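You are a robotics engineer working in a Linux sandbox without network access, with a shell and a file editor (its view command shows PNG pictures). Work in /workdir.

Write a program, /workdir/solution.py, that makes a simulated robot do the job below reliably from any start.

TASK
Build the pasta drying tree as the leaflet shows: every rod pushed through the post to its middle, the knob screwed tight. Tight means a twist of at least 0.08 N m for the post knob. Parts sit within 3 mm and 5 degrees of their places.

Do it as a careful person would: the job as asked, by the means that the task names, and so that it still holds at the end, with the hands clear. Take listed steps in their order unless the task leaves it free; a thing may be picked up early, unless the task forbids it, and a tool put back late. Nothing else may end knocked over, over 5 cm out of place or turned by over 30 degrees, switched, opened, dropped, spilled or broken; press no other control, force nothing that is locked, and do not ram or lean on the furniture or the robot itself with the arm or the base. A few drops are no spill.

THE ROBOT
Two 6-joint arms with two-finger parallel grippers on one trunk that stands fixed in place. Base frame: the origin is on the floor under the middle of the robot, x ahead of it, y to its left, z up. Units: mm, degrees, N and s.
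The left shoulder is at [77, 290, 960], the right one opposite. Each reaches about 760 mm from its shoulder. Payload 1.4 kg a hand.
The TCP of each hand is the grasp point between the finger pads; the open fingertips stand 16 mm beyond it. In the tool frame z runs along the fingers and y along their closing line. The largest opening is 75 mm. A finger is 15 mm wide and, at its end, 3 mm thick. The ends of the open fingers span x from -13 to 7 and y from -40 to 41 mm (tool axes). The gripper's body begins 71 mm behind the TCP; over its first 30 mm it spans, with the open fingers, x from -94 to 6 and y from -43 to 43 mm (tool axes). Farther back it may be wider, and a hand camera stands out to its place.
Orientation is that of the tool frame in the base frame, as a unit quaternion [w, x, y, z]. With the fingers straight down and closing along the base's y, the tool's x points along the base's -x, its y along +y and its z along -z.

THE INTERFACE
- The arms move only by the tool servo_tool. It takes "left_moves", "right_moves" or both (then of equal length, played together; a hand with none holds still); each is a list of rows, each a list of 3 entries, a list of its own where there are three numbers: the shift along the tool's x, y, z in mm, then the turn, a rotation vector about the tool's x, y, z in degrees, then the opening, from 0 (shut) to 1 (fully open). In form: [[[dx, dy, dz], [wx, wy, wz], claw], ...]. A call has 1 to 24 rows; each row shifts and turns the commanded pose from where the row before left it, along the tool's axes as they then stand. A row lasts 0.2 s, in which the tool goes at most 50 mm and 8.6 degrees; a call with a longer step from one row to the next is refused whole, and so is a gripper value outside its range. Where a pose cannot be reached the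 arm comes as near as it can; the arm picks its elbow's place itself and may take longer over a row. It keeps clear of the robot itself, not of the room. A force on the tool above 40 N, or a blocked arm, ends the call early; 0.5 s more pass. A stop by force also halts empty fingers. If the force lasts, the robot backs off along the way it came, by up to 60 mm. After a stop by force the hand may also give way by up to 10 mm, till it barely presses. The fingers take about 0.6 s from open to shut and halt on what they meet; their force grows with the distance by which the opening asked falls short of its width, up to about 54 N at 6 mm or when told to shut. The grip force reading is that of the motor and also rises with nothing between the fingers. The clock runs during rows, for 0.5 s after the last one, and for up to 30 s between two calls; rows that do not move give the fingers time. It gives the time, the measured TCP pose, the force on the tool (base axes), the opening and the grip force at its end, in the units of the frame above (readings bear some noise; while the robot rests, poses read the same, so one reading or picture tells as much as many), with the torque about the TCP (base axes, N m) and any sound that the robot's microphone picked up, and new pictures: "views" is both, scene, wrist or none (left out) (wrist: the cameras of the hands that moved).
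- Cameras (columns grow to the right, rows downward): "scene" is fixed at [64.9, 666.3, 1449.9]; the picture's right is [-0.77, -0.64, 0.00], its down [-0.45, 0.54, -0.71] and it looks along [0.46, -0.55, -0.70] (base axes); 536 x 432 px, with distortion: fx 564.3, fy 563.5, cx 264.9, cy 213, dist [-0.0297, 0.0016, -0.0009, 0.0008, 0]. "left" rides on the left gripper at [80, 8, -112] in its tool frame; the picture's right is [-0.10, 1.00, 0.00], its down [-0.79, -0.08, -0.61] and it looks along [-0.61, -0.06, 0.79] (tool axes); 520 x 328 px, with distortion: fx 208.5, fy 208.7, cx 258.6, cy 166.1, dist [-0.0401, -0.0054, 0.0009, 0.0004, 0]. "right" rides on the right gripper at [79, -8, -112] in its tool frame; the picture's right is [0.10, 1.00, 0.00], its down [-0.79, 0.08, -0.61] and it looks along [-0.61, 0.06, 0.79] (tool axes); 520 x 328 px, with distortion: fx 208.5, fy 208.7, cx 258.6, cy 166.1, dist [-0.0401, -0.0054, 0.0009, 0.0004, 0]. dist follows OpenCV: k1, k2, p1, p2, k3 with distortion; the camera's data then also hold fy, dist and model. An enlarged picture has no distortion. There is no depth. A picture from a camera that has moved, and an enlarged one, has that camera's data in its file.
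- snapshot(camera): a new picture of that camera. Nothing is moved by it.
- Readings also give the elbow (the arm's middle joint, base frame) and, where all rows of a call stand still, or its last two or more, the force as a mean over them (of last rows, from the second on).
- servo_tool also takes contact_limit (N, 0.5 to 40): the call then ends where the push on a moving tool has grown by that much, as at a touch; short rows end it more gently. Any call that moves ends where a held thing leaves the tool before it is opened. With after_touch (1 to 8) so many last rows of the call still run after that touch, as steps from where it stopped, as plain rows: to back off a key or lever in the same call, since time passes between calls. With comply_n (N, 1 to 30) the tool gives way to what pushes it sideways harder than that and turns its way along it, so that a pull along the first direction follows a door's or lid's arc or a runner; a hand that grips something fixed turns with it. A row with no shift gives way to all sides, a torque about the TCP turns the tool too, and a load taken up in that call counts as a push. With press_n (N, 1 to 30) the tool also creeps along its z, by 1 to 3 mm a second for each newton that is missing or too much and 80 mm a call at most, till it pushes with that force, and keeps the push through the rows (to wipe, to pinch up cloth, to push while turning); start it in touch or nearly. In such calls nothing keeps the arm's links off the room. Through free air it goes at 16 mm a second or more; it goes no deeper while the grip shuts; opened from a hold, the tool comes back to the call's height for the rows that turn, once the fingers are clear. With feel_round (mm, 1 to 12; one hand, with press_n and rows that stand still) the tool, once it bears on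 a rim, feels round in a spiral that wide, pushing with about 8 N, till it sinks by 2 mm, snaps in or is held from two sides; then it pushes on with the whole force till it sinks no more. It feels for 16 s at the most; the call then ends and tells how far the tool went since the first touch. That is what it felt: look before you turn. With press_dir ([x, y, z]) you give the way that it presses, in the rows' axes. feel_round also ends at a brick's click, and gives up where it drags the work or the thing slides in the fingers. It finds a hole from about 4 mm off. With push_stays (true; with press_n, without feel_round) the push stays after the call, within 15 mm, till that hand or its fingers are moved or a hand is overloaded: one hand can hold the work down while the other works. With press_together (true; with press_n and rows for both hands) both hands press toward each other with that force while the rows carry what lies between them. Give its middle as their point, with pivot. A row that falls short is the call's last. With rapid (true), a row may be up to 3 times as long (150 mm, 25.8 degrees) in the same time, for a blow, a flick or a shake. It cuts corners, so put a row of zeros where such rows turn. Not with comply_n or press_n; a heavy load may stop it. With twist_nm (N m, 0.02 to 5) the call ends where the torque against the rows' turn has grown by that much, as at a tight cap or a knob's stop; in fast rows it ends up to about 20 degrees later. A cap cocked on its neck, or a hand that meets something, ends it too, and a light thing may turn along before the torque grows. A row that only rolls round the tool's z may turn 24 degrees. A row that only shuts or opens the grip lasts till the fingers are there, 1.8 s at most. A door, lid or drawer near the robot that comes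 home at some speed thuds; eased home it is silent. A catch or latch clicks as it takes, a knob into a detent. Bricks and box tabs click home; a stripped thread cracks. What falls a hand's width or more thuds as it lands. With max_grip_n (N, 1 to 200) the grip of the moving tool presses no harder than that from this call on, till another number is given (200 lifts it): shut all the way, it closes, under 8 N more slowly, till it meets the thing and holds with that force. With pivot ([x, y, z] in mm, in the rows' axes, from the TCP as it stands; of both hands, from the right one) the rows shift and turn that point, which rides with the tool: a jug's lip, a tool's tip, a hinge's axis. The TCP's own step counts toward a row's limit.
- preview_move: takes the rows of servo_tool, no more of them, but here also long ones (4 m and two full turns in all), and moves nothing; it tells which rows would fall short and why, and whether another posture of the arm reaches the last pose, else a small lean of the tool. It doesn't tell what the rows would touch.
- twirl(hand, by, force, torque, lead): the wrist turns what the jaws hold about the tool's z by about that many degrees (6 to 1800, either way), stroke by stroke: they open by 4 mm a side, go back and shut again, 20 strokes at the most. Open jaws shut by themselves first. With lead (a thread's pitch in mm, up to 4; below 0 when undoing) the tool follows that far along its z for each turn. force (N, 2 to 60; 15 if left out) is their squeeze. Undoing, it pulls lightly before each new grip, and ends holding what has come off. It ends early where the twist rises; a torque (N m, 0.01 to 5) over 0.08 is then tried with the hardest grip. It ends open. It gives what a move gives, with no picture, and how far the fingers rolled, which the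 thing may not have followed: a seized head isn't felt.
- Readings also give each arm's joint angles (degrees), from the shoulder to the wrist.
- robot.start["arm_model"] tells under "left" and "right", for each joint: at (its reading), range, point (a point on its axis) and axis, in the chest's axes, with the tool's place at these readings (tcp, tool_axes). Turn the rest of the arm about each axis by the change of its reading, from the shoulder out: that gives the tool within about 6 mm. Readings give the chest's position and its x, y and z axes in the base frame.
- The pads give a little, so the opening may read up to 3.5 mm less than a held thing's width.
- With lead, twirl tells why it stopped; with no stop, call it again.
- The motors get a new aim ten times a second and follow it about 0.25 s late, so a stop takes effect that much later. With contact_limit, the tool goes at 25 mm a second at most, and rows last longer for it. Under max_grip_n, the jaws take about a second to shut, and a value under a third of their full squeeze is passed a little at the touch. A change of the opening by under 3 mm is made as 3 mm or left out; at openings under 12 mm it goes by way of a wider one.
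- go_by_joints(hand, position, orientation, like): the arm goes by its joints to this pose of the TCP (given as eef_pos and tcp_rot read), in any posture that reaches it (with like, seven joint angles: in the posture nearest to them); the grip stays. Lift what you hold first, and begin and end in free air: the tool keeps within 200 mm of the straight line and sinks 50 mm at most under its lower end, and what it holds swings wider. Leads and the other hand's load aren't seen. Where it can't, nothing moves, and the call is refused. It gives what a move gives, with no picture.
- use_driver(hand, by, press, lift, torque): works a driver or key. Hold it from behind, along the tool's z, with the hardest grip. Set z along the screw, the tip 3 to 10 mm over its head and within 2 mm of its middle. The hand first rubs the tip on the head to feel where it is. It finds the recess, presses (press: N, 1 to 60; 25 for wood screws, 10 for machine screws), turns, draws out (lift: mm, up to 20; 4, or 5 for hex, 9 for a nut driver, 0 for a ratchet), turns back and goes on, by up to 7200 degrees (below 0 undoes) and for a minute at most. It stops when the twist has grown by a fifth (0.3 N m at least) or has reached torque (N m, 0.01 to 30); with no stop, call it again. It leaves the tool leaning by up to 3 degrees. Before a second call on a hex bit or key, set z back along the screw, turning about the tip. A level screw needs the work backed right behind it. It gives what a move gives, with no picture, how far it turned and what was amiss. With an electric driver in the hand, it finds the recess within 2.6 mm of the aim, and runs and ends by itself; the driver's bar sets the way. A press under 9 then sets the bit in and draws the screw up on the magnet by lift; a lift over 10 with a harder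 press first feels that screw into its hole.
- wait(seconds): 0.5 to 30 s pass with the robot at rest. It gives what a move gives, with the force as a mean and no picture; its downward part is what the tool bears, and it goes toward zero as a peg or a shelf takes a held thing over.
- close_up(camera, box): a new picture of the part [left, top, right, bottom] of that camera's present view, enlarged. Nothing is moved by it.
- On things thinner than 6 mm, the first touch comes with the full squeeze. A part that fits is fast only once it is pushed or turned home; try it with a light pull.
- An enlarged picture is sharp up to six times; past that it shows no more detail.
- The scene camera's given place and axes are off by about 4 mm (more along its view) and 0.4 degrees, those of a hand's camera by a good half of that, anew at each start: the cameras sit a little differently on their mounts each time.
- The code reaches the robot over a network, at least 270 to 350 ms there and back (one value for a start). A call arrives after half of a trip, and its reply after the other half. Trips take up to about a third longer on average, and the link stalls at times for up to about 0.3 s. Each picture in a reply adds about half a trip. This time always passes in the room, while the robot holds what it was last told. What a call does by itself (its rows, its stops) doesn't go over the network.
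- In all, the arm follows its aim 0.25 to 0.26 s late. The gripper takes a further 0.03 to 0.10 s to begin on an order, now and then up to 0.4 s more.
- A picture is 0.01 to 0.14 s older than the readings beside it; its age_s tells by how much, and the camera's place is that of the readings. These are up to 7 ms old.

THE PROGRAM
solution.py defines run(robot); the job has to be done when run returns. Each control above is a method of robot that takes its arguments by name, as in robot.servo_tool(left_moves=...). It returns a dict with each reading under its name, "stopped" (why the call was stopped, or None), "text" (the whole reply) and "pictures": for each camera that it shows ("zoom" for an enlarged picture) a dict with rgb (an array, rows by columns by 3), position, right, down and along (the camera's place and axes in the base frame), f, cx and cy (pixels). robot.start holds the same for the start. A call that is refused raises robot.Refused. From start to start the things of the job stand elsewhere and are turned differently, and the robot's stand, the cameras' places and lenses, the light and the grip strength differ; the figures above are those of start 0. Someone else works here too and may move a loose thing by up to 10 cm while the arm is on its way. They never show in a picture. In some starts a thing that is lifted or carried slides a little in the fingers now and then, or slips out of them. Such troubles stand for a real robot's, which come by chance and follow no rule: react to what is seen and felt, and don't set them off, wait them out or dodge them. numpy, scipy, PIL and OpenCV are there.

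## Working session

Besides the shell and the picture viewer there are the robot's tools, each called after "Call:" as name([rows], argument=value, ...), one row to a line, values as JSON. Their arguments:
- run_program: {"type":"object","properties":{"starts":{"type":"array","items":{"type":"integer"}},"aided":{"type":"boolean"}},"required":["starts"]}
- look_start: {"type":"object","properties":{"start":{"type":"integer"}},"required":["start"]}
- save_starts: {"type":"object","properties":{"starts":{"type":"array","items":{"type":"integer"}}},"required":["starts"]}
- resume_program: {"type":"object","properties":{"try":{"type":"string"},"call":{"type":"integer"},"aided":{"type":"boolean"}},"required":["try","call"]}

Start 0 reads:
t: 0.0
left_eef_pos: [309.0, 126.7, 1006.5]
left_tcp_rot: [0.001, 0.001, 1.0, -0.005]
left_wrist_force: [0.0, 0.6, -0.4]
left_moment: [-0.02, 0.02, 0.02]
left_width: 74.9
left_grip_force: 0.1
left_joint angles: [30.4, 15.0, 0.0, 81.5, 83.1, 89.5, 30.3]
left_elbow: [136.0, 255.1, 1215.0]
right_eef_pos: [252.2, -108.7, 1019.6]
right_tcp_rot: [0.004, -0.003, 1.0, -0.002]
right_wrist_force: [0.0, 0.7, -0.9]
right_moment: [0.01, -0.02, -0.01]
right_width: 74.9
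right_grip_force: 0.1
right_joint angles: [39.3, 7.4, 0.0, 87.6, 84.8, 90.4, 39.0]
right_elbow: [102.0, -265.8, 1221.8]
chest position: [-0.0, -0.1, 960.2]
chest axes: [[1.0, -0.0004, 0.0], [0.0004, 1.0, 0.0], [0.0, 0.0, 1.0]]
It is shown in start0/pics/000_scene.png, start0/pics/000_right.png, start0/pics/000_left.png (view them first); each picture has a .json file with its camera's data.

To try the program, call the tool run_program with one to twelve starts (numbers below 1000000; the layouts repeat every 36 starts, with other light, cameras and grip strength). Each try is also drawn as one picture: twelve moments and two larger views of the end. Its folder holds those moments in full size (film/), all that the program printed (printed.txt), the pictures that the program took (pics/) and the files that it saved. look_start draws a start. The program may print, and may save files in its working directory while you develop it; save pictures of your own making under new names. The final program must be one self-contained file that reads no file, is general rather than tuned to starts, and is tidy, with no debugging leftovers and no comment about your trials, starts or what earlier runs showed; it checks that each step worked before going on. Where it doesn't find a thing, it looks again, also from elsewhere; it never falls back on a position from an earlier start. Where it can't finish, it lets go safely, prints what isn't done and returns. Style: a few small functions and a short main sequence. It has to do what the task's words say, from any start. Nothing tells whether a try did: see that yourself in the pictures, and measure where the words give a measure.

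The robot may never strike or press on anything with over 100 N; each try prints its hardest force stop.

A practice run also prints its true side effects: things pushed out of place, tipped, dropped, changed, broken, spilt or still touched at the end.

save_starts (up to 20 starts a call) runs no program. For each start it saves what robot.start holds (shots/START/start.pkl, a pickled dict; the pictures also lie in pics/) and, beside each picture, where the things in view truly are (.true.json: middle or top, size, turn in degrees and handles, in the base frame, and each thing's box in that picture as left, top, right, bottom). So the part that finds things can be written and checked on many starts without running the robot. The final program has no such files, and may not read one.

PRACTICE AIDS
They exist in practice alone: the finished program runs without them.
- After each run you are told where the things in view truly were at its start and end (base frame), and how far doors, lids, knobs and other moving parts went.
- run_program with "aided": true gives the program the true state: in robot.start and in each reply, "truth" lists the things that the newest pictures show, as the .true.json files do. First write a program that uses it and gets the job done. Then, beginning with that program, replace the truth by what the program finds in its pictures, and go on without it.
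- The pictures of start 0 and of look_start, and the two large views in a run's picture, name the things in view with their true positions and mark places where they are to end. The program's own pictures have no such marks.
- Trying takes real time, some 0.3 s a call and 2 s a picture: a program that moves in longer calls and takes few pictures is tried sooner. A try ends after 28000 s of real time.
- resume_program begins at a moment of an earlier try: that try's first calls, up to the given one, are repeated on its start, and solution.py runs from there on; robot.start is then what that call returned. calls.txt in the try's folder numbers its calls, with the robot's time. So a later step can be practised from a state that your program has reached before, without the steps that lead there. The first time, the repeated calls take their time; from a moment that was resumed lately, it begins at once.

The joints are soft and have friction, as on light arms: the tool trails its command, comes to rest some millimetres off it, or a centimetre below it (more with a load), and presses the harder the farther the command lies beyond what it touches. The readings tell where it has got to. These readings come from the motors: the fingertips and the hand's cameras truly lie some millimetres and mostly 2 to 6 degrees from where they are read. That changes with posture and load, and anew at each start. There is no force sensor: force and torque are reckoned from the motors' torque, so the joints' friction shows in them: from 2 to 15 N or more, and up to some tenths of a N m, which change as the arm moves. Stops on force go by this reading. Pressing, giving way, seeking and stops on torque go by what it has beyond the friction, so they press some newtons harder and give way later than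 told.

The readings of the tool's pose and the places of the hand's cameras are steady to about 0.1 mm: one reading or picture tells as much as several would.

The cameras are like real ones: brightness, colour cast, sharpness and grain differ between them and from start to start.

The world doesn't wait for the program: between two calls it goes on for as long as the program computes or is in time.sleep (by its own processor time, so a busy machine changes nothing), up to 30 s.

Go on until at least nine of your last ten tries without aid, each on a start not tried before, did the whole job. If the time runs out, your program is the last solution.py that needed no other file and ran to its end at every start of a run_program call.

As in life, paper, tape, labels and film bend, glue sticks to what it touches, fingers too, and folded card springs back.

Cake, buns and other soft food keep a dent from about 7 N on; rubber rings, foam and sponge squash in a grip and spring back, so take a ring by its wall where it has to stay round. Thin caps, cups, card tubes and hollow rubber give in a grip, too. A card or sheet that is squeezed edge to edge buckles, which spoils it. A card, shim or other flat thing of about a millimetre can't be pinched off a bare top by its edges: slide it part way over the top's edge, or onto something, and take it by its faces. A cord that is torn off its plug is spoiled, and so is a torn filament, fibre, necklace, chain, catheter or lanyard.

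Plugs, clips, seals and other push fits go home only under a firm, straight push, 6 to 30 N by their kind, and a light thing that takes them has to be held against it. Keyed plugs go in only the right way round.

```bash
cd /workdir; ls -laR . | head -50; for f in start0/pics/*.json; do echo $f; cat $f; echo; done; nproc; python3 -V
```

```text
.:
total 16
drwxr-xr-x  4 agent agent 4096 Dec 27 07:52 .
drwxr-xr-x 22 root  root  4096 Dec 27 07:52 ..
drwxr-xr-x  2 agent agent 4096 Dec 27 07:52 pics
drwxr-xr-x  3 agent agent 4096 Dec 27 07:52 start0

./pics:
total 8
drwxr-xr-x 2 agent agent 4096 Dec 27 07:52 .
drwxr-xr-x 4 agent agent 4096 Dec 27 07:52 ..

./start0:
total 12
drwxr-xr-x 3 agent agent 4096 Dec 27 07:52 .
drwxr-xr-x 4 agent agent 4096 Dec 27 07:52 ..
drwxr-xr-x 2 agent agent 4096 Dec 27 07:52 pics

./start0/pics:
total 876
drwxr-xr-x 2 agent agent   4096 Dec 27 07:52 .
drwxr-xr-x 3 agent agent   4096 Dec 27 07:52 ..
-rw-r--r-- 1 agent agent    274 Jan  1  1970 000_left.json
-rw-r--r-- 1 agent agent 242409 Jan  1  1970 000_left.png
-rw-r--r-- 1 agent agent    275 Jan  1  1970 000_right.json
-rw-r--r-- 1 agent agent 250264 Jan  1  1970 000_right.png
-rw-r--r-- 1 agent agent    275 Jan  1  1970 000_scene.json
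-rw-r--r-- 1 agent agent 375629 Jan  1  1970 000_scene.png
start0/pics/000_left.json
{"position": [229.5, 136.1, 1118.3], "right": [0.0995, 0.995, -0.0104], "down": [0.786, -0.0722, 0.614], "along": [0.6101, -0.0694, -0.7893], "f": 208.5, "cx": 258.6, "cy": 166.1, "fy": 208.7, "dist": [-0.0401, -0.0054, 0.0009, 0.0004, 0], "model": "radial", "age_s": 0.042}
start0/pics/000_right.json
{"position": [171.8, -116.7, 1131.3], "right": [-0.102, 0.9948, -0.0046], "down": [0.782, 0.0831, 0.6177], "along": [0.6149, 0.0594, -0.7865], "f": 208.5, "cx": 258.6, "cy": 166.1, "fy": 208.7, "dist": [-0.0401, -0.0054, 0.0009, 0.0004, 0], "model": "radial", "age_s": 0.018}
start0/pics/000_scene.json
{"position": [64.9, 666.3, 1449.9], "right": [-0.7684, -0.6399, 0.0], "down": [-0.4477, 0.5376, -0.7145], "along": [0.4573, -0.5491, -0.6996], "f": 564.3, "cx": 264.9, "cy": 213.0, "fy": 563.5, "dist": [-0.0297, 0.0016, -0.0009, 0.0008, 0], "model": "radial", "age_s": 0.033}
2
Python 3.13.15
```

View /workdir/start0/pics/000_scene.png

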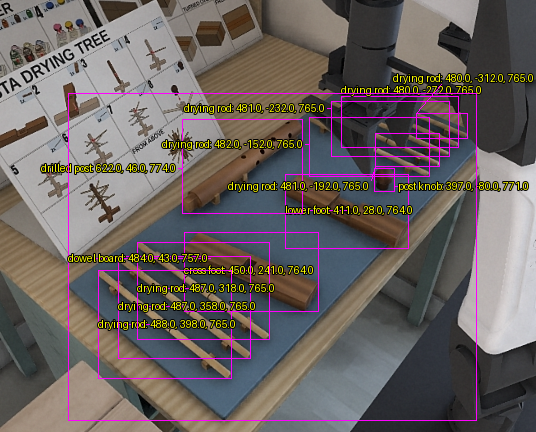

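View /workdir/start0/pics/000_right.png

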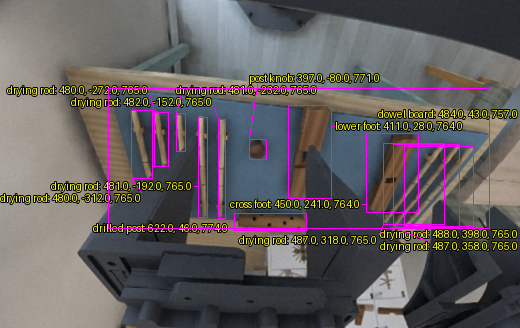

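View /workdir/start0/pics/000_left.png

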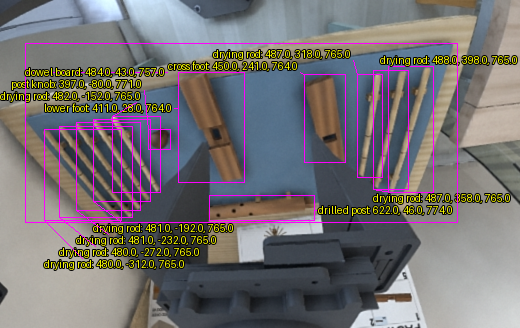

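Call:
save_starts(starts=[0,1,2,3,4,5,6,7,8,9,10,11,12,13,14,15,16,17,18,19])

```text
shots/0: start.pkl, pics/000_scene.true.json, pics/000_right.true.json, pics/000_left.true.json
shots/1: start.pkl, pics/000_scene.true.json, pics/000_right.true.json, pics/000_left.true.json
shots/2: start.pkl, pics/000_scene.true.json, pics/000_right.true.json, pics/000_left.true.json
shots/3: start.pkl, pics/000_scene.true.json, pics/000_right.true.json, pics/000_left.true.json
shots/4: start.pkl, pics/000_scene.true.json, pics/000_right.true.json, pics/000_left.true.json
shots/5: start.pkl, pics/000_scene.true.json, pics/000_right.true.json, pics/000_left.true.json
shots/6: start.pkl, pics/000_scene.true.json, pics/000_right.true.json, pics/000_left.true.json
shots/7: start.pkl, pics/000_scene.true.json, pics/000_right.true.json, pics/000_left.true.json
shots/8: start.pkl, pics/000_scene.true.json, pics/000_right.true.json, pics/000_left.true.json
shots/9: start.pkl, pics/000_scene.true.json, pics/000_right.true.json, pics/000_left.true.json
shots/10: start.pkl, pics/000_scene.true.json, pics/000_right.true.json, pics/000_left.true.json
shots/11: start.pkl, pics/000_scene.true.json, pics/000_right.true.json, pics/000_left.true.json
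shots/12: start.pkl, pics/000_scene.true.json, pics/000_right.true.json, pics/000_left.true.json
shots/13: start.pkl, pics/000_scene.true.json, pics/000_right.true.json, pics/000_left.true.json
shots/14: start.pkl, pics/000_scene.true.json, pics/000_right.true.json, pics/000_left.true.json
shots/15: start.pkl, pics/000_scene.true.json, pics/000_right.true.json, pics/000_left.true.json
shots/16: start.pkl, pics/000_scene.true.json, pics/000_right.true.json, pics/000_left.true.json
shots/17: start.pkl, pics/000_scene.true.json, pics/000_right.true.json, pics/000_left.true.json
shots/18: start.pkl, pics/000_scene.true.json, pics/000_right.true.json, pics/000_left.true.json
shots/19: start.pkl, pics/000_scene.true.json, pics/000_right.true.json, pics/000_left.true.json
```

Call:
look_start(start=1)

```text
t: 0.0
left_eef_pos: [294.9, 154.4, 1023.8]
left_tcp_rot: [-0.001, 0.004, 1.0, -0.004]
left_wrist_force: [0.4, 0.3, -0.3]
left_moment: [0.01, 0.02, -0.01]
left_width: 74.9
left_grip_force: 0.0
left_joint angles: [27.4, 10.0, 0.0, 83.7, 86.2, 89.6, 27.0]
left_elbow: [118.1, 269.8, 1220.0]
right_eef_pos: [261.2, -84.8, 1005.6]
right_tcp_rot: [0.005, -0.002, 1.0, 0.001]
right_wrist_force: [-0.6, 0.9, -0.5]
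right_moment: [-0.03, 0.0, -0.05]
right_width: 74.9
right_grip_force: 0.1
right_joint angles: [41.5, 11.7, 0.0, 85.8, 82.0, 90.3, 41.3]
right_elbow: [115.0, -250.9, 1217.9]
chest position: [-0.0, -0.0, 960.0]
chest axes: [[1.0, -0.0004, 0.0], [0.0004, 1.0, 0.0], [0.0, 0.0, 1.0]]
pictures: runs/002_start1/pics/000_scene.png, runs/002_start1/pics/000_right.png, runs/002_start1/pics/000_left.png
```

```bash
cd /workdir; ls shots/0 shots/0/pics; cat shots/0/pics/000_scene.true.json; echo; python3 -c "
import pickle
d=pickle.load(open('shots/0/start.pkl','rb'))
for k,v in d.items():
    if k=='pictures':
        for c,p in v.items(): print(c,{a:(b if a!='rgb' else b.shape) for a,b in p.items()})
    else: print(k,repr(v))
"
```

```text
shots/0:
pics
start.pkl

shots/0/pics:
000_left.json
000_left.png
000_left.true.json
000_right.json
000_right.png
000_right.true.json
000_scene.json
000_scene.png
000_scene.true.json
{"time_s": 0.0, "things": [{"name": "lower foot", "centre": [411.0, 28.0, 764.0], "size": [220.0, 44.0, 24.0], "yaw": 4.0, "tilt": 0, "foot_top_z": [752.0, 776.0], "box": [285, 174, 408, 248]}, {"name": "cross foot", "centre": [450.0, 241.0, 764.0], "size": [220.0, 44.0, 24.0], "yaw": 10.0, "tilt": 0, "foot_top_z": [752.0, 776.0], "box": [184, 232, 318, 311]}, {"name": "drilled post", "centre": [622.0, 46.0, 774.0], "size": [36.0, 36.0, 324.0], "yaw": -138.0, "tilt": 90, "foot_top_z": [756.0, 792.0], "box": [182, 119, 302, 213]}, {"name": "drying rod", "centre": [488.0, 398.0, 765.0], "size": [280.0, 10.0, 10.0], "yaw": -1.0, "tilt": 0, "foot_top_z": [760.0, 770.0], "box": [98, 270, 231, 378]}, {"name": "drying rod", "centre": [487.0, 358.0, 765.0], "size": [280.0, 10.0, 10.0], "yaw": -1.0, "tilt": 0, "foot_top_z": [760.0, 770.0], "box": [118, 256, 250, 358]}, {"name":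 "drying rod", "centre": [487.0, 318.0, 765.0], "size": [280.0, 10.0, 10.0], "yaw": -1.0, "tilt": 0, "foot_top_z": [760.0, 770.0], "box": [137, 242, 269, 339]}, {"name": "drying rod", "centre": [482.0, -152.0, 765.0], "size": [280.0, 10.0, 10.0], "yaw": -1.0, "tilt": 0, "foot_top_z": [760.0, 770.0], "box": [309, 117, 429, 176]}, {"name": "drying rod", "centre": [481.0, -192.0, 765.0], "size": [280.0, 10.0, 10.0], "yaw": -1.0, "tilt": 0, "foot_top_z": [760.0, 770.0], "box": [375, 133, 439, 166]}, {"name": "drying rod", "centre": [481.0, -232.0, 765.0], "size": [280.0, 10.0, 10.0], "yaw": -1.0, "tilt": 0, "foot_top_z": [760.0, 770.0], "box": [331, 101, 449, 156]}, {"name": "drying rod", "centre": [480.0, -272.0, 765.0], "size": [280.0, 10.0, 10.0], "yaw": -1.0, "tilt": 0, "foot_top_z": [760.0, 770.0], "box": [341, 96, 458, 147]}, {"name": "drying rod", "centre": [480.0, -312.0, 765.0], "size": [280.0, 10.0, 10.0], "yaw": -1.0, "tilt": 0, "foot_top_z": [760.0, 770.0], "box": [416, 113, 467, 138]}, {"name": "post knob", "centre": [397.0, -80.0, 771.0], "size": [34.0, 34.0, 38.0], "yaw": 164.0, "tilt": 0, "foot_top_z": [752.0, 790.0], "box": [374, 168, 394, 191]}, {"name": "dowel board", "centre": [484.0, 43.0, 757.0], "size": [800.0, 340.0, 34.0], "yaw": -91.0, "tilt": 0, "foot_top_z": [740.0, 774.0], "box": [68, 93, 476, 420]}]}
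stopped None
text 't: 0.0\nleft_eef_pos: [309.0, 126.7, 1006.5]\nleft_tcp_rot: [0.001, 0.001, 1.0, -0.005]\nleft_wrist_force: [0.0, 0.6, -0.4]\nleft_moment: [-0.02, 0.02, 0.02]\nleft_width: 74.9\nleft_grip_force: 0.1\nleft_joint angles: [30.4, 15.0, 0.0, 81.5, 83.1, 89.5, 30.3]\nleft_elbow: [136.0, 255.1, 1215.0]\nright_eef_pos: [252.2, -108.7, 1019.6]\nright_tcp_rot: [0.004, -0.003, 1.0, -0.002]\nright_wrist_force: [0.0, 0.7, -0.9]\nright_moment: [0.01, -0.02, -0.01]\nright_width: 74.9\nright_grip_force: 0.1\nright_joint angles: [39.3, 7.4, 0.0, 87.6, 84.8, 90.4, 39.0]\nright_elbow: [102.0, -265.8, 1221.8]\nchest position: [-0.0, -0.1, 960.2]\nchest axes: [[1.0, -0.0004, 0.0], [0.0004, 1.0, 0.0], [0.0, 0.0, 1.0]]'
t 0.0
left_eef_pos [309.0, 126.7, 1006.5]
left_tcp_rot [0.001, 0.001, 1.0, -0.005]
left_wrist_force [0.0, 0.6, -0.4]
left_moment [-0.02, 0.02, 0.02]
left_width 74.9
left_grip_force 0.1
left_joint angles [30.4, 15.0, 0.0, 81.5, 83.1, 89.5, 30.3]
left_elbow [136.0, 255.1, 1215.0]
right_eef_pos [252.2, -108.7, 1019.6]
right_tcp_rot [0.004, -0.003, 1.0, -0.002]
right_wrist_force [0.0, 0.7, -0.9]
right_moment [0.01, -0.02, -0.01]
right_width 74.9
right_grip_force 0.1
right_joint angles [39.3, 7.4, 0.0, 87.6, 84.8, 90.4, 39.0]
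right_elbow [102.0, -265.8, 1221.8]
chest position [-0.0, -0.1, 960.2]
chest axes [[1.0, -0.0004, 0.0], [0.0004, 1.0, 0.0], [0.0, 0.0, 1.0]]
scene {'position': array([  64.9,  666.3, 1449.9]), 'right': array([-0.7684, -0.6399,  0.    ]), 'down': array([-0.4477,  0.5376, -0.7145]), 'along': array([ 0.4573, -0.5491, -0.6996]), 'f': 564.3, 'cx': 264.9, 'cy': 213.0, 'fy': 563.5, 'dist': array([-0.0297,  0.0016, -0.0009,  0.0008,  0.    ]), 'model': 'radial', 'age_s': 0.033, 'rgb': (432, 536, 3)}
right {'position': array([ 171.8, -116.7, 1131.3]), 'right': array([-0.102 ,  0.9948, -0.0046]), 'down': array([0.782 , 0.0831, 0.6177]), 'along': array([ 0.6149,  0.0594, -0.7865]), 'f': 208.5, 'cx': 258.6, 'cy': 166.1, 'fy': 208.7, 'dist': array([-0.0401, -0.0054,  0.0009,  0.0004,  0.    ]), 'model': 'radial', 'age_s': 0.018, 'rgb': (328, 520, 3)}
left {'position': array([ 229.5,  136.1, 1118.3]), 'right': array([ 0.0995,  0.995 , -0.0104]), 'down': array([ 0.786 , -0.0722,  0.614 ]), 'along': array([ 0.6101, -0.0694, -0.7893]), 'f': 208.5, 'cx': 258.6, 'cy': 166.1, 'fy': 208.7, 'dist': array([-0.0401, -0.0054,  0.0009,  0.0004,  0.    ]), 'model': 'radial', 'age_s': 0.042, 'rgb': (328, 520, 3)}
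arm_model {'left': {'at': [30.36, 15.04, 0.0, 81.46, 83.12, 89.53, 30.32], 'range': [[-148.0, 173.0], [-88.0, 118.0], [0.0, 0.0], [2.0, 175.0], [-88.0, 88.0], [2.0, 178.0], [-118.0, 118.0]], 'point': [[60.0, 300.0, -40.9], [77.2, 289.9, 0.0], [77.2, 289.9, 0.0], [136.4, 255.3, 255.0], [352.3, 128.8, 286.8], [386.8, 108.6, 213.1], [352.8, 128.2, 177.5]], 'axis': [[0.0, 0.0, -1.0], [0.5054, 0.8629, 0.0], [0.0, 0.0, 0.0], [0.5054, 0.8629, 0.0], [0.5054, 0.8629, 0.0], [0.8629, -0.5054, 0.0067], [-0.0017, 0.0104, 0.9999]], 'slides': [False, False, False, False, False, False, False], 'tcp': [309.0, 126.9, 46.5], 'tool_axes': [[-1.0, 0.0006, -0.0017], [0.0007, 0.9999, -0.0104], [0.0017, -0.0104, -0.9999]]}, 'right': {'at': [39.33, 7.4, 0.0, 87.57, 84.82, 90.45, 38.97], 'range': [[-148.0, 173.0], [-88.0, 118.0], [0.0, 0.0], [2.0, 175.0], [-88.0, 88.0], [2.0, 178.0], [-118.0, 118.0]], 'point': [[60.0, -300.0, -40.9], [75.5, -287.3, 0.0], [75.5, -287.3, 0.0], [101.8, -265.8, 261.8], [294.6, -107.8, 300.4], [325.4, -82.6, 226.5], [295.1, -107.8, 191.1]], 'axis': [[0.0, 0.0, 1.0], [-0.6337, 0.7736, 0.0], [0.0, 0.0, 0.0], [-0.6337, 0.7736, 0.0], [-0.6337, 0.7736, 0.0], [-0.7736, -0.6337, -0.0038], [0.0079, -0.0037, -1.0]], 'slides': [False, False, False, False, False, False, False], 'tcp': [252.1, -108.5, 59.7], 'tool_axes': [[-1.0, -0.0062, -0.0079], [-0.0061, 1.0, -0.0037], [0.0079, -0.0037, -1.0]]}}
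```

View /workdir/runs/002_start1/pics/000_scene.png

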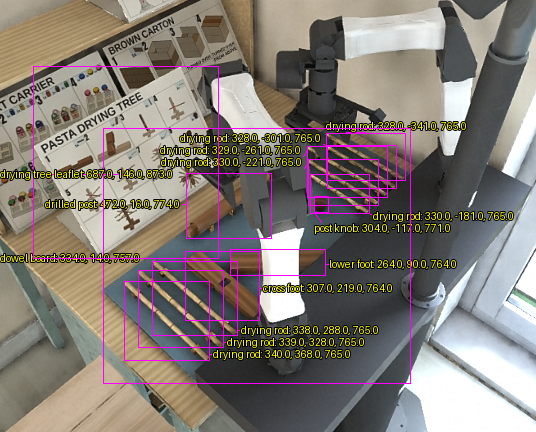

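```bash
cd /workdir; cat > survey.py <<'E'
import pickle,json,numpy as np,cv2,sys
ims=[]
for s in range(20):
    d=pickle.load(open(f'shots/{s}/start.pkl','rb'))
    im=d['scene']['rgb'].copy(); cv2.putText(im,str(s),(5,25),0,0.9,(255,255,0),2); ims.append(im)
    T={}
    for c in ['scene','left','right']:
        for t in json.load(open(f'shots/{s}/pics/000_{c}.true.json'))['things']:
            T[(t['name'],tuple(t['centre']))]=t
    print('---',s,'scene',d['scene']['position'],d['scene']['along'],d['scene']['f'],d['scene']['rgb'].shape,d['left']['rgb'].shape,d['left']['f'],'chest',d['chest position'])
    rods=[t for t in T.values() if t['name']=='drying rod']
    for t in T.values():
        if t['name']!='drying rod': print('  ',t['name'],t['centre'],t['size'],t['yaw'],t['tilt'])
    print('   rods',len(rods),[(t['centre'][:2],t['yaw']) for t in rods],rods[0]['size'])
for k in range(0,20,6):
    g=ims[k:k+6]
    while len(g)<6:g.append(np.zeros_like(ims[0]))
    g=[cv2.resize(x,(536,432)) for x in g]
    cv2.imwrite(f'pics/m{k}.png',np.vstack([np.hstack(g[:3]),np.hstack(g[3:])])[:,:,::-1])
E
python3 survey.py
```

```text
Traceback (most recent call last):
  File "/workdir/survey.py", line 5, in <module>
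    im=d['scene']['rgb'].copy(); cv2.putText(im,str(s),(5,25),0,0.9,(255,255,0),2); ims.append(im)
       ~^^^^^^^^^
KeyError: 'scene'
```

View /workdir/pics/m0.png

```text
The path /workdir/pics/m0.png does not exist. Please provide a valid path.
```

```bash
cd /workdir; sed -i "s/d\['scene'\]/d['pictures']['scene']/g; s/d\['left'\]/d['pictures']['left']/g" survey.py; python3 survey.py
```

```text
--- 0 scene [  64.9  666.3 1449.9] [ 0.4573 -0.5491 -0.6996] 564.3 (432, 536, 3) (328, 520, 3) 208.5 chest [-0.0, -0.1, 960.2]
   lower foot [411.0, 28.0, 764.0] [220.0, 44.0, 24.0] 4.0 0
   cross foot [450.0, 241.0, 764.0] [220.0, 44.0, 24.0] 10.0 0
   drilled post [622.0, 46.0, 774.0] [36.0, 36.0, 324.0] -138.0 90
   post knob [397.0, -80.0, 771.0] [34.0, 34.0, 38.0] 164.0 0
   dowel board [484.0, 43.0, 757.0] [800.0, 340.0, 34.0] -91.0 0
   rods 8 [([488.0, 398.0], -1.0), ([487.0, 358.0], -1.0), ([487.0, 318.0], -1.0), ([482.0, -152.0], -1.0), ([481.0, -192.0], -1.0), ([481.0, -232.0], -1.0), ([480.0, -272.0], -1.0), ([480.0, -312.0], -1.0)] [280.0, 10.0, 10.0]
--- 1 scene [-255.   695.9 1808.6] [ 0.4529 -0.4929 -0.7429] 564.3 (432, 536, 3) (328, 520, 3) 208.5 chest [-0.0, -0.0, 960.0]
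   lower foot [264.0, 90.0, 764.0] [220.0, 44.0, 24.0] -134.0 0
   cross foot [307.0, 219.0, 764.0] [220.0, 44.0, 24.0] -1.0 0
   drilled post [472.0, 16.0, 774.0] [36.0, 36.0, 324.0] -138.0 90
   post knob [304.0, -117.0, 771.0] [34.0, 34.0, 38.0] -118.0 0
   dowel board [334.0, 14.0, 757.0] [800.0, 340.0, 34.0] -91.0 0
   drying tree leaflet [687.0, 146.0, 873.0] [420.0, 193.0, 265.0] -91.0 0
   rods 8 [([340.0, 368.0], -1.0), ([339.0, 328.0], -1.0), ([338.0, 288.0], -1.0), ([330.0, -181.0], -1.0), ([330.0, -221.0], -1.0), ([329.0, -261.0], -1.0), ([328.0, -301.0], -1.0), ([328.0, -341.0], -1.0)] [280.0, 10.0, 10.0]
--- 2 scene [ 291.9  647.  1578.5] [ 0.2121 -0.5936 -0.7763] 421.6 (432, 536, 3) (328, 520, 3) 208.5 chest [-0.1, -0.1, 959.9]
   lower foot [357.0, 51.0, 764.0] [220.0, 44.0, 24.0] -123.0 0
   cross foot [362.0, 211.0, 764.0] [220.0, 44.0, 24.0] 175.0 0
   drilled post [572.0, 18.0, 774.0] [36.0, 36.0, 324.0] -136.0 90
   post knob [451.0, -106.0, 771.0] [34.0, 34.0, 38.0] -86.0 0
   dowel board [434.0, 11.0, 757.0] [800.0, 340.0, 34.0] -89.0 0
   rods 8 [([431.0, 366.0], 1.0), ([431.0, 326.0], 1.0), ([432.0, 286.0], 1.0), ([437.0, -184.0], 1.0), ([437.0, -224.0], 1.0), ([437.0, -264.0], 1.0), ([438.0, -304.0], 1.0), ([438.0, -344.0], 1.0)] [280.0, 10.0, 10.0]
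--- 3 scene [ 341.9  172.4 1822.6] [ 0.0969 -0.0519 -0.9939] 425.7 (432, 536, 3) (328, 520, 3) 208.5 chest [0.0, 0.0, 960.2]
   lower foot [467.0, 57.0, 764.0] [220.0, 44.0, 24.0] 47.0 0
   cross foot [491.0, 278.0, 764.0] [220.0, 44.0, 24.0] 0.0 0
   drilled post [659.0, 78.0, 774.0] [36.0, 36.0, 324.0] -137.0 90
   post knob [550.0, -81.0, 771.0] [34.0, 34.0, 38.0] 53.0 0
   dowel board [521.0, 73.0, 757.0] [800.0, 340.0, 34.0] -90.0 0
   rods 8 [([522.0, 428.0], 0.0), ([522.0, 388.0], 0.0), ([521.0, 348.0], 0.0), ([521.0, -122.0], 0.0), ([521.0, -162.0], 0.0), ([521.0, -202.0], 0.0), ([521.0, -242.0], 0.0), ([520.0, -282.0], 0.0)] [280.0, 10.0, 10.0]
--- 4 scene [ 381.1  712.2 1463.3] [ 0.1489 -0.7185 -0.6794] 432.6 (432, 536, 3) (328, 520, 3) 208.5 chest [0.1, 0.1, 959.9]
   lower foot [532.0, -47.0, 764.0] [220.0, 44.0, 24.0] 106.0 0
   cross foot [458.0, 103.0, 764.0] [220.0, 44.0, 24.0] -178.0 0
   drilled post [622.0, -14.0, 774.0] [36.0, 36.0, 324.0] -138.0 90
   post knob [301.0, -122.0, 759.0] [34.0, 34.0, 38.0] -26.0 0
   dowel board [484.0, -18.0, 757.0] [800.0, 340.0, 34.0] -90.0 0
   rods 8 [([486.0, 337.0], 0.0), ([485.0, 297.0], 0.0), ([485.0, 257.0], 0.0), ([483.0, -213.0], 0.0), ([483.0, -253.0], 0.0), ([483.0, -293.0], 0.0), ([482.0, -333.0], 0.0), ([482.0, -373.0], 0.0)] [280.0, 10.0, 10.0]
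--- 5 scene [-352.   953.6 2056.8] [ 0.4538 -0.5394 -0.7093] 564.3 (432, 536, 3) (328, 520, 3) 208.5 chest [-0.1, 0.1, 959.9]
   lower foot [377.0, 68.0, 764.0] [220.0, 44.0, 24.0] -10.0 0
   cross foot [387.0, 173.0, 764.0] [220.0, 44.0, 24.0] -167.0 0
   drilled post [570.0, -3.0, 774.0] [36.0, 36.0, 324.0] -137.0 90
   post knob [288.0, -158.0, 771.0] [34.0, 34.0, 38.0] 71.0 0
   dowel board [432.0, -9.0, 757.0] [800.0, 340.0, 34.0] -90.0 0
   rods 8 [([430.0, 346.0], 0.0), ([430.0, 306.0], 0.0), ([430.0, 266.0], 0.0), ([433.0, -204.0], 0.0), ([433.0, -244.0], 0.0), ([433.0, -284.0], 0.0), ([433.0, -324.0], 0.0), ([434.0, -364.0], 0.0)] [280.0, 10.0, 10.0]
--- 6 scene [   9.6  285.6 2090. ] [ 0.2457 -0.1571 -0.9565] 564.3 (432, 536, 3) (328, 520, 3) 208.5 chest [0.0, -0.3, 960.1]
   lower foot [339.0, 22.0, 764.0] [220.0, 44.0, 24.0] -26.0 0
   cross foot [358.0, 216.0, 764.0] [220.0, 44.0, 24.0] 0.0 0
   drilled post [527.0, 16.0, 774.0] [36.0, 36.0, 324.0] -137.0 90
   post knob [444.0, -119.0, 771.0] [34.0, 34.0, 38.0] -154.0 0
   dowel board [389.0, 11.0, 757.0] [800.0, 340.0, 34.0] -90.0 0
   drying tree leaflet [721.0, 164.0, 873.0] [420.0, 193.0, 265.0] -89.0 0
   rods 8 [([388.0, 366.0], 0.0), ([388.0, 326.0], 0.0), ([388.0, 286.0], 0.0), ([390.0, -184.0], 0.0), ([390.0, -224.0], 0.0), ([390.0, -264.0], 0.0), ([390.0, -304.0], 0.0), ([390.0, -344.0], 0.0)] [280.0, 10.0, 10.0]
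--- 7 scene [-210.4  835.5 2154.1] [ 0.337  -0.4957 -0.8004] 564.3 (432, 536, 3) (328, 520, 3) 208.5 chest [0.0, 0.1, 960.1]
   lower foot [343.0, -114.0, 764.0] [220.0, 44.0, 24.0] -90.0 0
   cross foot [343.0, 91.0, 764.0] [220.0, 44.0, 24.0] 0.0 0
   drilled post [511.0, -109.0, 774.0] [36.0, 36.0, 324.0] -137.0 90
   post knob [420.0, -145.0, 771.0] [34.0, 34.0, 38.0] 65.0 0
   dowel board [373.0, -114.0, 757.0] [800.0, 340.0, 34.0] -90.0 0
   drying tree leaflet [678.0, 73.0, 873.0] [420.0, 193.0, 265.0] -88.0 0
   rods 8 [([374.0, 241.0], 0.0), ([374.0, 201.0], 0.0), ([374.0, 161.0], 0.0), ([372.0, -309.0], 0.0), ([372.0, -349.0], 0.0), ([372.0, -389.0], 0.0), ([372.0, -429.0], 0.0), ([372.0, -469.0], 0.0)] [280.0, 10.0, 10.0]
--- 8 scene [ 234.5  628.  1499.9] [ 0.2577 -0.6507 -0.7143] 434.4 (432, 536, 3) (328, 520, 3) 208.5 chest [-0.1, 0.0, 960.1]
   lower foot [442.0, 53.0, 764.0] [220.0, 44.0, 24.0] 167.0 0
   cross foot [479.0, 181.0, 764.0] [220.0, 44.0, 24.0] -180.0 0
   drilled post [624.0, -18.0, 774.0] [36.0, 36.0, 324.0] -137.0 90
   post knob [526.0, -68.0, 771.0] [34.0, 34.0, 38.0] -68.0 0
   dowel board [486.0, -23.0, 757.0] [800.0, 340.0, 34.0] -90.0 0
   rods 8 [([488.0, 332.0], 0.0), ([488.0, 292.0], 0.0), ([487.0, 252.0], 0.0), ([485.0, -218.0], 0.0), ([485.0, -258.0], 0.0), ([485.0, -298.0], 0.0), ([484.0, -338.0], 0.0), ([484.0, -378.0], 0.0)] [280.0, 10.0, 10.0]
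--- 9 scene [-347.   697.7 1612.5] [ 0.5759 -0.5213 -0.6298] 564.3 (432, 536, 3) (328, 520, 3) 208.5 chest [-0.0, -0.1, 959.9]
   lower foot [426.0, -57.0, 764.0] [220.0, 44.0, 24.0] -69.0 0
   cross foot [400.0, 125.0, 764.0] [220.0, 44.0, 24.0] 164.0 0
   drilled post [568.0, -12.0, 774.0] [36.0, 36.0, 324.0] -138.0 90
   post knob [315.0, -118.0, 771.0] [34.0, 34.0, 38.0] -18.0 0
   dowel board [430.0, -14.0, 757.0] [800.0, 340.0, 34.0] -91.0 0
   rods 8 [([438.0, 341.0], -1.0), ([437.0, 301.0], -1.0), ([436.0, 261.0], -1.0), ([425.0, -209.0], -1.0), ([425.0, -249.0], -1.0), ([424.0, -289.0], -1.0), ([423.0, -329.0], -1.0), ([422.0, -369.0], -1.0)] [280.0, 10.0, 10.0]
--- 10 scene [  39.5  724.  1427.8] [ 0.3178 -0.6713 -0.6696] 498.8 (432, 536, 3) (328, 520, 3) 208.5 chest [-0.0, 0.1, 960.0]
   lower foot [300.0, 63.0, 764.0] [220.0, 44.0, 24.0] -179.0 0
   cross foot [341.0, 245.0, 764.0] [220.0, 44.0, 24.0] 0.0 0
   drilled post [510.0, 47.0, 774.0] [36.0, 36.0, 324.0] -137.0 90
   post knob [266.0, -43.0, 771.0] [34.0, 34.0, 38.0] -46.0 0
   dowel board [372.0, 40.0, 757.0] [800.0, 340.0, 34.0] -90.0 0
   drying tree leaflet [701.0, 127.0, 873.0] [420.0, 193.0, 265.0] -89.0 0
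   rods 8 [([369.0, 395.0], 0.0), ([370.0, 355.0], 0.0), ([370.0, 315.0], 0.0), ([374.0, -155.0], 0.0), ([374.0, -195.0], 0.0), ([374.0, -235.0], 0.0), ([375.0, -275.0], 0.0), ([375.0, -315.0], 0.0)] [280.0, 10.0, 10.0]
--- 11 scene [ 190.5  645.9 1491.5] [ 0.3017 -0.5818 -0.7554] 562.0 (432, 536, 3) (328, 520, 3) 208.5 chest [0.0, -0.0, 960.0]
   lower foot [402.0, -24.0, 764.0] [220.0, 44.0, 24.0] -90.0 0
   cross foot [329.0, 80.0, 764.0] [220.0, 44.0, 24.0] 91.0 0
   drilled post [570.0, -19.0, 774.0] [36.0, 36.0, 324.0] -137.0 90
   post knob [462.0, -143.0, 771.0] [34.0, 34.0, 38.0] -104.0 0
   dowel board [432.0, -24.0, 757.0] [800.0, 340.0, 34.0] -90.0 0
   rods 8 [([432.0, 331.0], 0.0), ([432.0, 291.0], 0.0), ([432.0, 251.0], 0.0), ([432.0, -219.0], 0.0), ([432.0, -259.0], 0.0), ([432.0, -299.0], 0.0), ([432.0, -339.0], 0.0), ([432.0, -379.0], 0.0)] [280.0, 10.0, 10.0]
--- 12 scene [ 101.8 1022.1 1602.7] [ 0.2783 -0.7347 -0.6187] 564.3 (432, 536, 3) (328, 520, 3) 208.5 chest [0.0, 0.0, 960.0]
   lower foot [366.0, 8.0, 764.0] [220.0, 44.0, 24.0] -37.0 0
   cross foot [352.0, 193.0, 764.0] [220.0, 44.0, 24.0] -1.0 0
   drilled post [518.0, -9.0, 774.0] [36.0, 36.0, 324.0] -138.0 90
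   post knob [396.0, -136.0, 771.0] [34.0, 34.0, 38.0] -8.0 0
   dowel board [380.0, -12.0, 757.0] [800.0, 340.0, 34.0] -91.0 0
   rods 8 [([383.0, 343.0], -1.0), ([383.0, 303.0], -1.0), ([383.0, 263.0], -1.0), ([378.0, -207.0], -1.0), ([378.0, -247.0], -1.0), ([377.0, -287.0], -1.0), ([377.0, -327.0], -1.0), ([377.0, -367.0], -1.0)] [280.0, 10.0, 10.0]
--- 13 scene [ 233.1  679.5 1499.6] [ 0.2813 -0.5928 -0.7546] 564.3 (432, 536, 3) (328, 520, 3) 208.5 chest [0.0, 0.1, 959.9]
   lower foot [363.0, 0.0, 764.0] [220.0, 44.0, 24.0] -97.0 0
   cross foot [445.0, 174.0, 764.0] [220.0, 44.0, 24.0] 170.0 0
   drilled post [612.0, -9.0, 774.0] [36.0, 36.0, 324.0] -137.0 90
   post knob [545.0, -46.0, 771.0] [34.0, 34.0, 38.0] 30.0 0
   dowel board [474.0, -13.0, 757.0] [800.0, 340.0, 34.0] -90.0 0
   rods 8 [([475.0, 342.0], 0.0), ([475.0, 302.0], 0.0), ([474.0, 262.0], 0.0), ([473.0, -208.0], 0.0), ([473.0, -248.0], 0.0), ([473.0, -288.0], 0.0), ([473.0, -328.0], 0.0), ([472.0, -368.0], 0.0)] [280.0, 10.0, 10.0]
--- 14 scene [  77.2  753.6 1435.3] [ 0.3265 -0.6816 -0.6549] 485.6 (432, 536, 3) (328, 520, 3) 208.5 chest [0.1, -0.0, 960.0]
   lower foot [313.0, 42.0, 764.0] [220.0, 44.0, 24.0] -84.0 0
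   cross foot [349.0, 233.0, 764.0] [220.0, 44.0, 24.0] 0.0 0
   drilled post [517.0, 34.0, 774.0] [36.0, 36.0, 324.0] -137.0 90
   post knob [441.0, -73.0, 771.0] [34.0, 34.0, 38.0] -120.0 0
   dowel board [379.0, 28.0, 757.0] [800.0, 340.0, 34.0] -90.0 0
   drying tree leaflet [696.0, 246.0, 873.0] [420.0, 193.0, 265.0] -86.0 0
   rods 8 [([378.0, 383.0], 0.0), ([378.0, 343.0], 0.0), ([378.0, 303.0], 0.0), ([380.0, -167.0], 0.0), ([380.0, -207.0], 0.0), ([380.0, -247.0], 0.0), ([380.0, -287.0], 0.0), ([381.0, -327.0], 0.0)] [280.0, 10.0, 10.0]
--- 15 scene [ 199.7  692.3 1529.4] [ 0.3383 -0.6129 -0.7141] 445.7 (432, 536, 3) (328, 520, 3) 208.5 chest [-0.0, 0.1, 960.0]
   lower foot [481.0, -51.0, 764.0] [220.0, 44.0, 24.0] 113.0 0
   cross foot [551.0, 428.0, 760.0] [220.0, 44.0, 24.0] -179.0 22
   drilled post [667.0, 22.0, 774.0] [36.0, 36.0, 324.0] -136.0 90
   post knob [363.0, -79.0, 771.0] [34.0, 34.0, 38.0] -138.0 0
   dowel board [529.0, 14.0, 757.0] [800.0, 340.0, 34.0] -89.0 0
   rods 8 [([523.0, 369.0], 1.0), ([524.0, 329.0], 1.0), ([524.0, 289.0], 1.0), ([532.0, -181.0], 1.0), ([533.0, -221.0], 1.0), ([534.0, -261.0], 1.0), ([534.0, -301.0], 1.0), ([535.0, -341.0], 1.0)] [280.0, 10.0, 10.0]
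--- 16 scene [-105.4  580.4 1877.4] [ 0.3329 -0.5153 -0.7897] 564.3 (432, 536, 3) (328, 520, 3) 208.5 chest [0.1, 0.0, 960.0]
   lower foot [361.0, -51.0, 764.0] [220.0, 44.0, 24.0] -95.0 0
   cross foot [293.0, 124.0, 764.0] [220.0, 44.0, 24.0] 1.0 0
   drilled post [464.0, -73.0, 774.0] [36.0, 36.0, 324.0] -136.0 90
   post knob [179.0, -132.0, 771.0] [34.0, 34.0, 38.0] 119.0 0
   dowel board [326.0, -81.0, 757.0] [800.0, 340.0, 34.0] -89.0 0
   drying tree leaflet [658.0, 85.0, 873.0] [420.0, 193.0, 265.0] -82.0 0
   rods 8 [([320.0, 274.0], 1.0), ([321.0, 234.0], 1.0), ([322.0, 194.0], 1.0), ([330.0, -276.0], 1.0), ([331.0, -316.0], 1.0), ([331.0, -356.0], 1.0), ([332.0, -396.0], 1.0), ([333.0, -436.0], 1.0)] [280.0, 10.0, 10.0]
--- 17 scene [ 212.1  616.7 1467.7] [ 0.2574 -0.6132 -0.7468] 535.1 (432, 536, 3) (328, 520, 3) 208.5 chest [-0.2, 0.1, 960.0]
   lower foot [432.0, 64.0, 764.0] [220.0, 44.0, 24.0] 106.0 0
   cross foot [312.0, 38.0, 764.0] [220.0, 44.0, 24.0] -85.0 0
   drilled post [575.0, -49.0, 774.0] [36.0, 36.0, 324.0] -137.0 90
   post knob [422.0, -203.0, 771.0] [34.0, 34.0, 38.0] 127.0 0
   dowel board [437.0, -53.0, 757.0] [800.0, 340.0, 34.0] -90.0 0
   rods 8 [([439.0, 302.0], 0.0), ([439.0, 262.0], 0.0), ([439.0, 222.0], 0.0), ([436.0, -248.0], 0.0), ([436.0, -288.0], 0.0), ([436.0, -328.0], 0.0), ([435.0, -368.0], 0.0), ([435.0, -408.0], 0.0)] [280.0, 10.0, 10.0]
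--- 18 scene [ 218.1  211.  1781.2] [ 0.1827 -0.1918 -0.9643] 411.9 (432, 536, 3) (328, 520, 3) 208.5 chest [-0.1, 0.0, 960.0]
   lower foot [391.0, -27.0, 764.0] [220.0, 44.0, 24.0] 62.0 0
   cross foot [444.0, 210.0, 764.0] [220.0, 44.0, 24.0] 1.0 0
   drilled post [616.0, 14.0, 774.0] [36.0, 36.0, 324.0] -136.0 90
   post knob [558.0, -88.0, 771.0] [34.0, 34.0, 38.0] 101.0 0
   dowel board [478.0, 6.0, 757.0] [800.0, 340.0, 34.0] -89.0 0
   rods 8 [([470.0, 361.0], 1.0), ([471.0, 321.0], 1.0), ([472.0, 281.0], 1.0), ([483.0, -189.0], 1.0), ([484.0, -229.0], 1.0), ([485.0, -269.0], 1.0), ([486.0, -309.0], 1.0), ([486.0, -349.0], 1.0)] [280.0, 10.0, 10.0]
--- 19 scene [ 289.   772.6 1389.4] [ 0.0196 -0.7889 -0.6143] 503.8 (432, 536, 3) (328, 520, 3) 208.5 chest [-0.1, 0.1, 959.9]
   lower foot [353.0, 13.0, 764.0] [220.0, 44.0, 24.0] 114.0 0
   cross foot [295.0, 174.0, 764.0] [220.0, 44.0, 24.0] 1.0 0
   drilled post [466.0, -23.0, 774.0] [36.0, 36.0, 324.0] -136.0 90
   post knob [196.0, -100.0, 771.0] [34.0, 34.0, 38.0] 25.0 0
   dowel board [328.0, -30.0, 757.0] [800.0, 340.0, 34.0] -89.0 0
   drying tree leaflet [655.0, 69.0, 873.0] [420.0, 193.0, 265.0] -99.0 0
   rods 8 [([323.0, 325.0], 1.0), ([323.0, 285.0], 1.0), ([324.0, 245.0], 1.0), ([332.0, -225.0], 1.0), ([332.0, -265.0], 1.0), ([333.0, -305.0], 1.0), ([334.0, -345.0], 1.0), ([334.0, -385.0], 1.0)] [280.0, 10.0, 10.0]
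```

View /workdir/pics/m0.png

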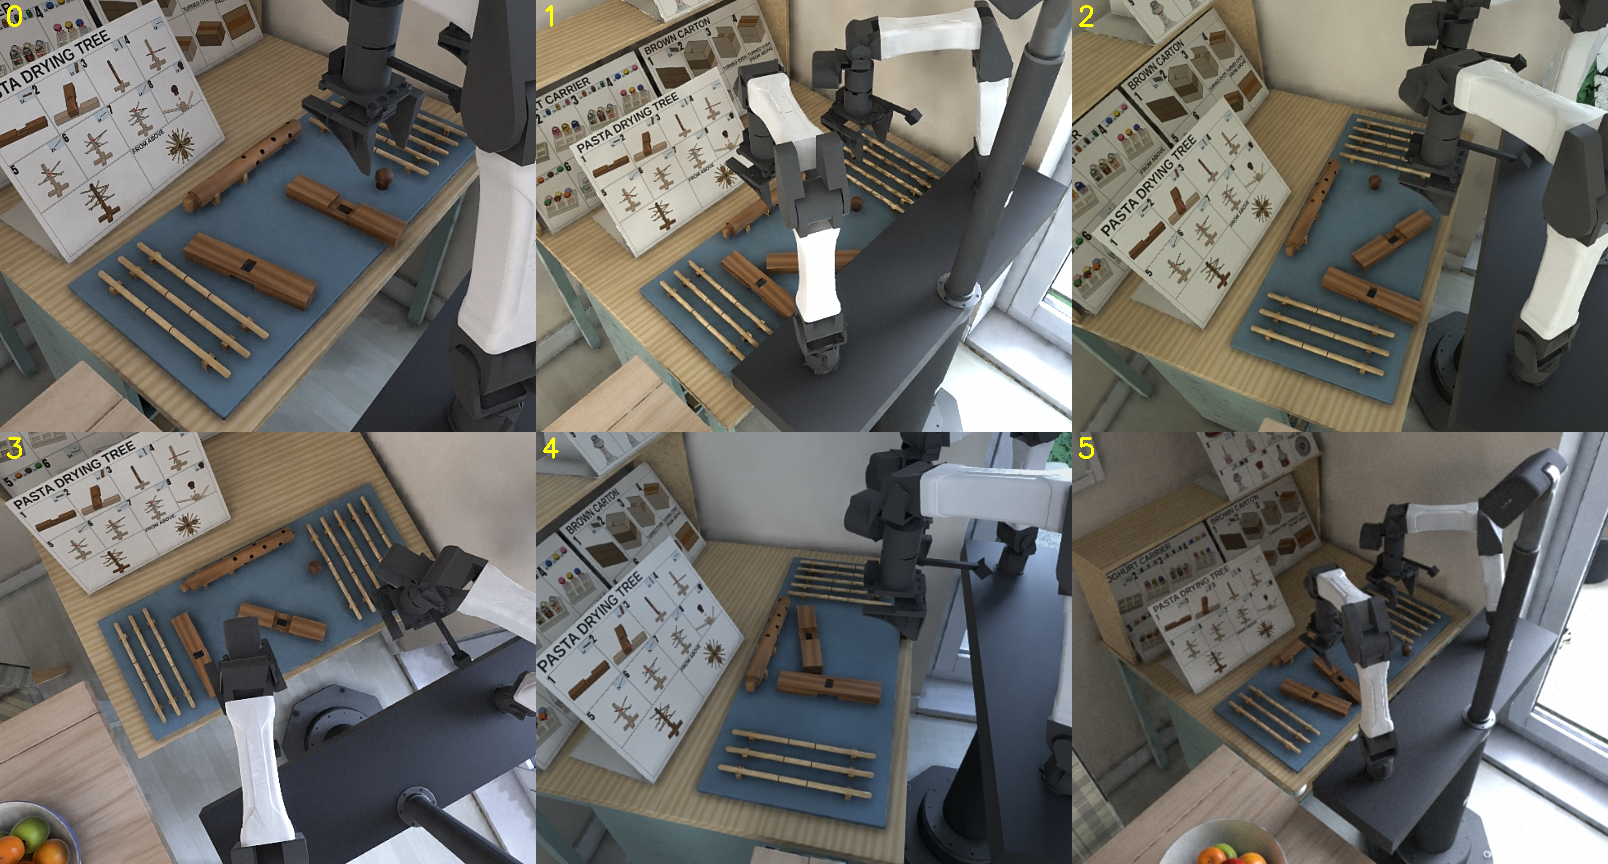

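```bash
cd /workdir; cat > solution.py <<'E'
import numpy as np, cv2
def run(robot):
    def z(name,cam,box):
        r=robot.close_up(camera=cam,box=box)
        p=r['pictures']['zoom']
        print(name,p['rgb'].shape,{k:v for k,v in p.items() if k!='rgb'})
        cv2.imwrite(name+'.png',p['rgb'][:,:,::-1])
    z('leaf','scene',[0,0,240,270])
    z('l1','scene',[0,70,100,160])
    z('l2','scene',[80,20,190,120])
    z('l3','scene',[10,120,130,240])
    z('l4','scene',[110,50,220,180])
    z('post','scene',[170,105,310,220])
    z('post1','scene',[170,160,240,220])
    z('post2','scene',[240,110,310,175])
    z('lower','scene',[280,160,410,255])
    z('knob','scene',[360,160,410,200])
    z('cross','scene',[180,225,320,315])
    z('rods','scene',[90,235,280,385])
    print(robot.start.keys())
    print(robot.start.get('truth'))
E
```

```text
(no output)
```

Call:
run_program(starts=[0], aided=true)

```text
start 0: the program ran to its end; ended at 7 s after 12 calls; force stops 0; side effects: none; picture: runs/003_start0/film.png
truly, at the start (base frame, mm): lower foot middle [411.0, 28.0, 764.0], turned 4.0 degrees; cross foot middle [450.0, 241.0, 764.0], turned 10.0 degrees; drilled post middle [622.0, 46.0, 774.0], turned -138.0 degrees; drying rod middle [488.0, 398.0, 765.0], turned -1.0 degrees; drying rod middle [487.0, 358.0, 765.0], turned -1.0 degrees; drying rod middle [487.0, 318.0, 765.0], turned -1.0 degrees; drying rod middle [482.0, -152.0, 765.0], turned -1.0 degrees; drying rod middle [481.0, -192.0, 765.0], turned -1.0 degrees; drying rod middle [481.0, -232.0, 765.0], turned -1.0 degrees; drying rod middle [480.0, -272.0, 765.0], turned -1.0 degrees; drying rod middle [480.0, -312.0, 765.0], turned -1.0 degrees; post knob middle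 [397.0, -80.0, 771.0], turned 164.0 degrees; dowel board middle [484.0, 43.0, 757.0], turned -91.0 degrees
truly, at the end (base frame, mm): lower foot middle [411.0, 28.0, 764.0], turned 4.0 degrees; cross foot middle [450.0, 241.0, 764.0], turned 10.0 degrees; drilled post middle [622.0, 46.0, 774.0], turned -138.0 degrees; drying rod middle [488.0, 398.0, 765.0], turned -1.0 degrees; drying rod middle [487.0, 358.0, 765.0], turned -1.0 degrees; drying rod middle [487.0, 318.0, 765.0], turned -1.0 degrees; drying rod middle [482.0, -152.0, 765.0], turned -1.0 degrees; drying rod middle [481.0, -192.0, 765.0], turned -1.0 degrees; drying rod middle [481.0, -232.0, 765.0], turned -1.0 degrees; drying rod middle [480.0, -272.0, 765.0], turned -1.0 degrees; drying rod middle [480.0, -312.0, 765.0], turned -1.0 degrees; post knob middle [397.0, -80.0, 771.0], turned 164.0 degrees; dowel board middle [484.0, 43.0, 757.0], turned -91.0 degrees
: 325.2, 'cy': -1.8, 'age_s': 0.031}
rods (434, 536, 3) {'position': array([  64.9,  666.3, 1449.9]), 'right': array([-0.7684, -0.6399,  0.    ]), 'down': array([-0.4477,  0.5376, -0.7145]), 'along': array([ 0.4573, -0.5491, -0.6996]), 'f': 1581.3, 'cx': 493.5, 'cy': -57.1, 'age_s': 0.028}
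dict_keys(['stopped', 'text', 't', 'left_eef_pos', 'left_tcp_rot', 'left_wrist_force', 'left_moment', 'left_width', 'left_grip_force', 'left_joint angles', 'left_elbow', 'right_eef_pos', 'right_tcp_rot', 'right_wrist_force', 'right_moment', 'right_width', 'right_grip_force', 'right_joint angles', 'right_elbow', 'chest position', 'chest axes', 'truth', 'pictures', 'arm_model'])
[{'name': 'lower foot', 'centre': [411.0, 28.0, 764.0], 'size': [220.0, 44.0, 24.0], 'yaw': 4.0, 'tilt': 0, 'foot_top_z': [752.0, 776.0]}, {'name': 'cross foot', 'centre': [450.0, 241.0, 764.0], 'size': [220.0, 44.0, 24.0], 'yaw': 10.0, 'tilt': 0, 'foot_top_z': [752.0, 776.0]}, {'name': 'drilled post', 'centre': [622.0, 46.0, 774.0], 'size': [36.0, 36.0, 324.0], 'yaw': -138.0, 'tilt': 90, 'foot_top_z': [756.0, 792.0]}, {'name': 'drying rod', 'centre': [488.0, 398.0, 765.0], 'size': [280.0, 10.0, 10.0], 'yaw': -1.0, 'tilt': 0, 'foot_top_z': [760.0, 770.0]}, {'name': 'drying rod', 'centre': [487.0, 358.0, 765.0], 'size': [280.0, 10.0, 10.0], 'yaw': -1.0, 'tilt': 0, 'foot_top_z': [760.0, 770.0]}, {'name': 'drying rod', 'centre': [487.0, 318.0, 765.0], 'size': [280.0, 10.0, 10.0], 'yaw': -1.0, 'tilt': 0, 'foot_top_z': [760.0, 770.0]}, {'name': 'drying rod', 'centre': [482.0, -152.0, 765.0], 'size': [280.0, 10.0, 10.0], 'yaw': -1.0, 'tilt': 0, 'foot_top_z': [760.0, 770.0]}, {'name': 'drying rod', 'centre': [481.0, -192.0, 765.0], 'size': [280.0, 10.0, 10.0], 'yaw': -1.0, 'tilt': 0, 'foot_top_z': [760.0, 770.0]}, {'name': 'drying rod', 'centre': [481.0, -232.0, 765.0], 'size': [280.0, 10.0, 10.0], 'yaw': -1.0, 'tilt': 0, 'foot_top_z': [760.0, 770.0]}, {'name': 'drying rod', 'centre': [480.0, -272.0, 765.0], 'size': [280.0, 10.0, 10.0], 'yaw': -1.0, 'tilt': 0, 'foot_top_z': [760.0, 770.0]}, {'name': 'drying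 rod', 'centre': [480.0, -312.0, 765.0], 'size': [280.0, 10.0, 10.0], 'yaw': -1.0, 'tilt': 0, 'foot_top_z': [760.0, 770.0]}, {'name': 'post knob', 'centre': [397.0, -80.0, 771.0], 'size': [34.0, 34.0, 38.0], 'yaw': 164.0, 'tilt': 0, 'foot_top_z': [752.0, 790.0]}, {'name': 'dowel board', 'centre': [484.0, 43.0, 757.0], 'size': [800.0, 340.0, 34.0], 'yaw': -91.0, 'tilt': 0, 'foot_top_z': [740.0, 774.0]}]
```

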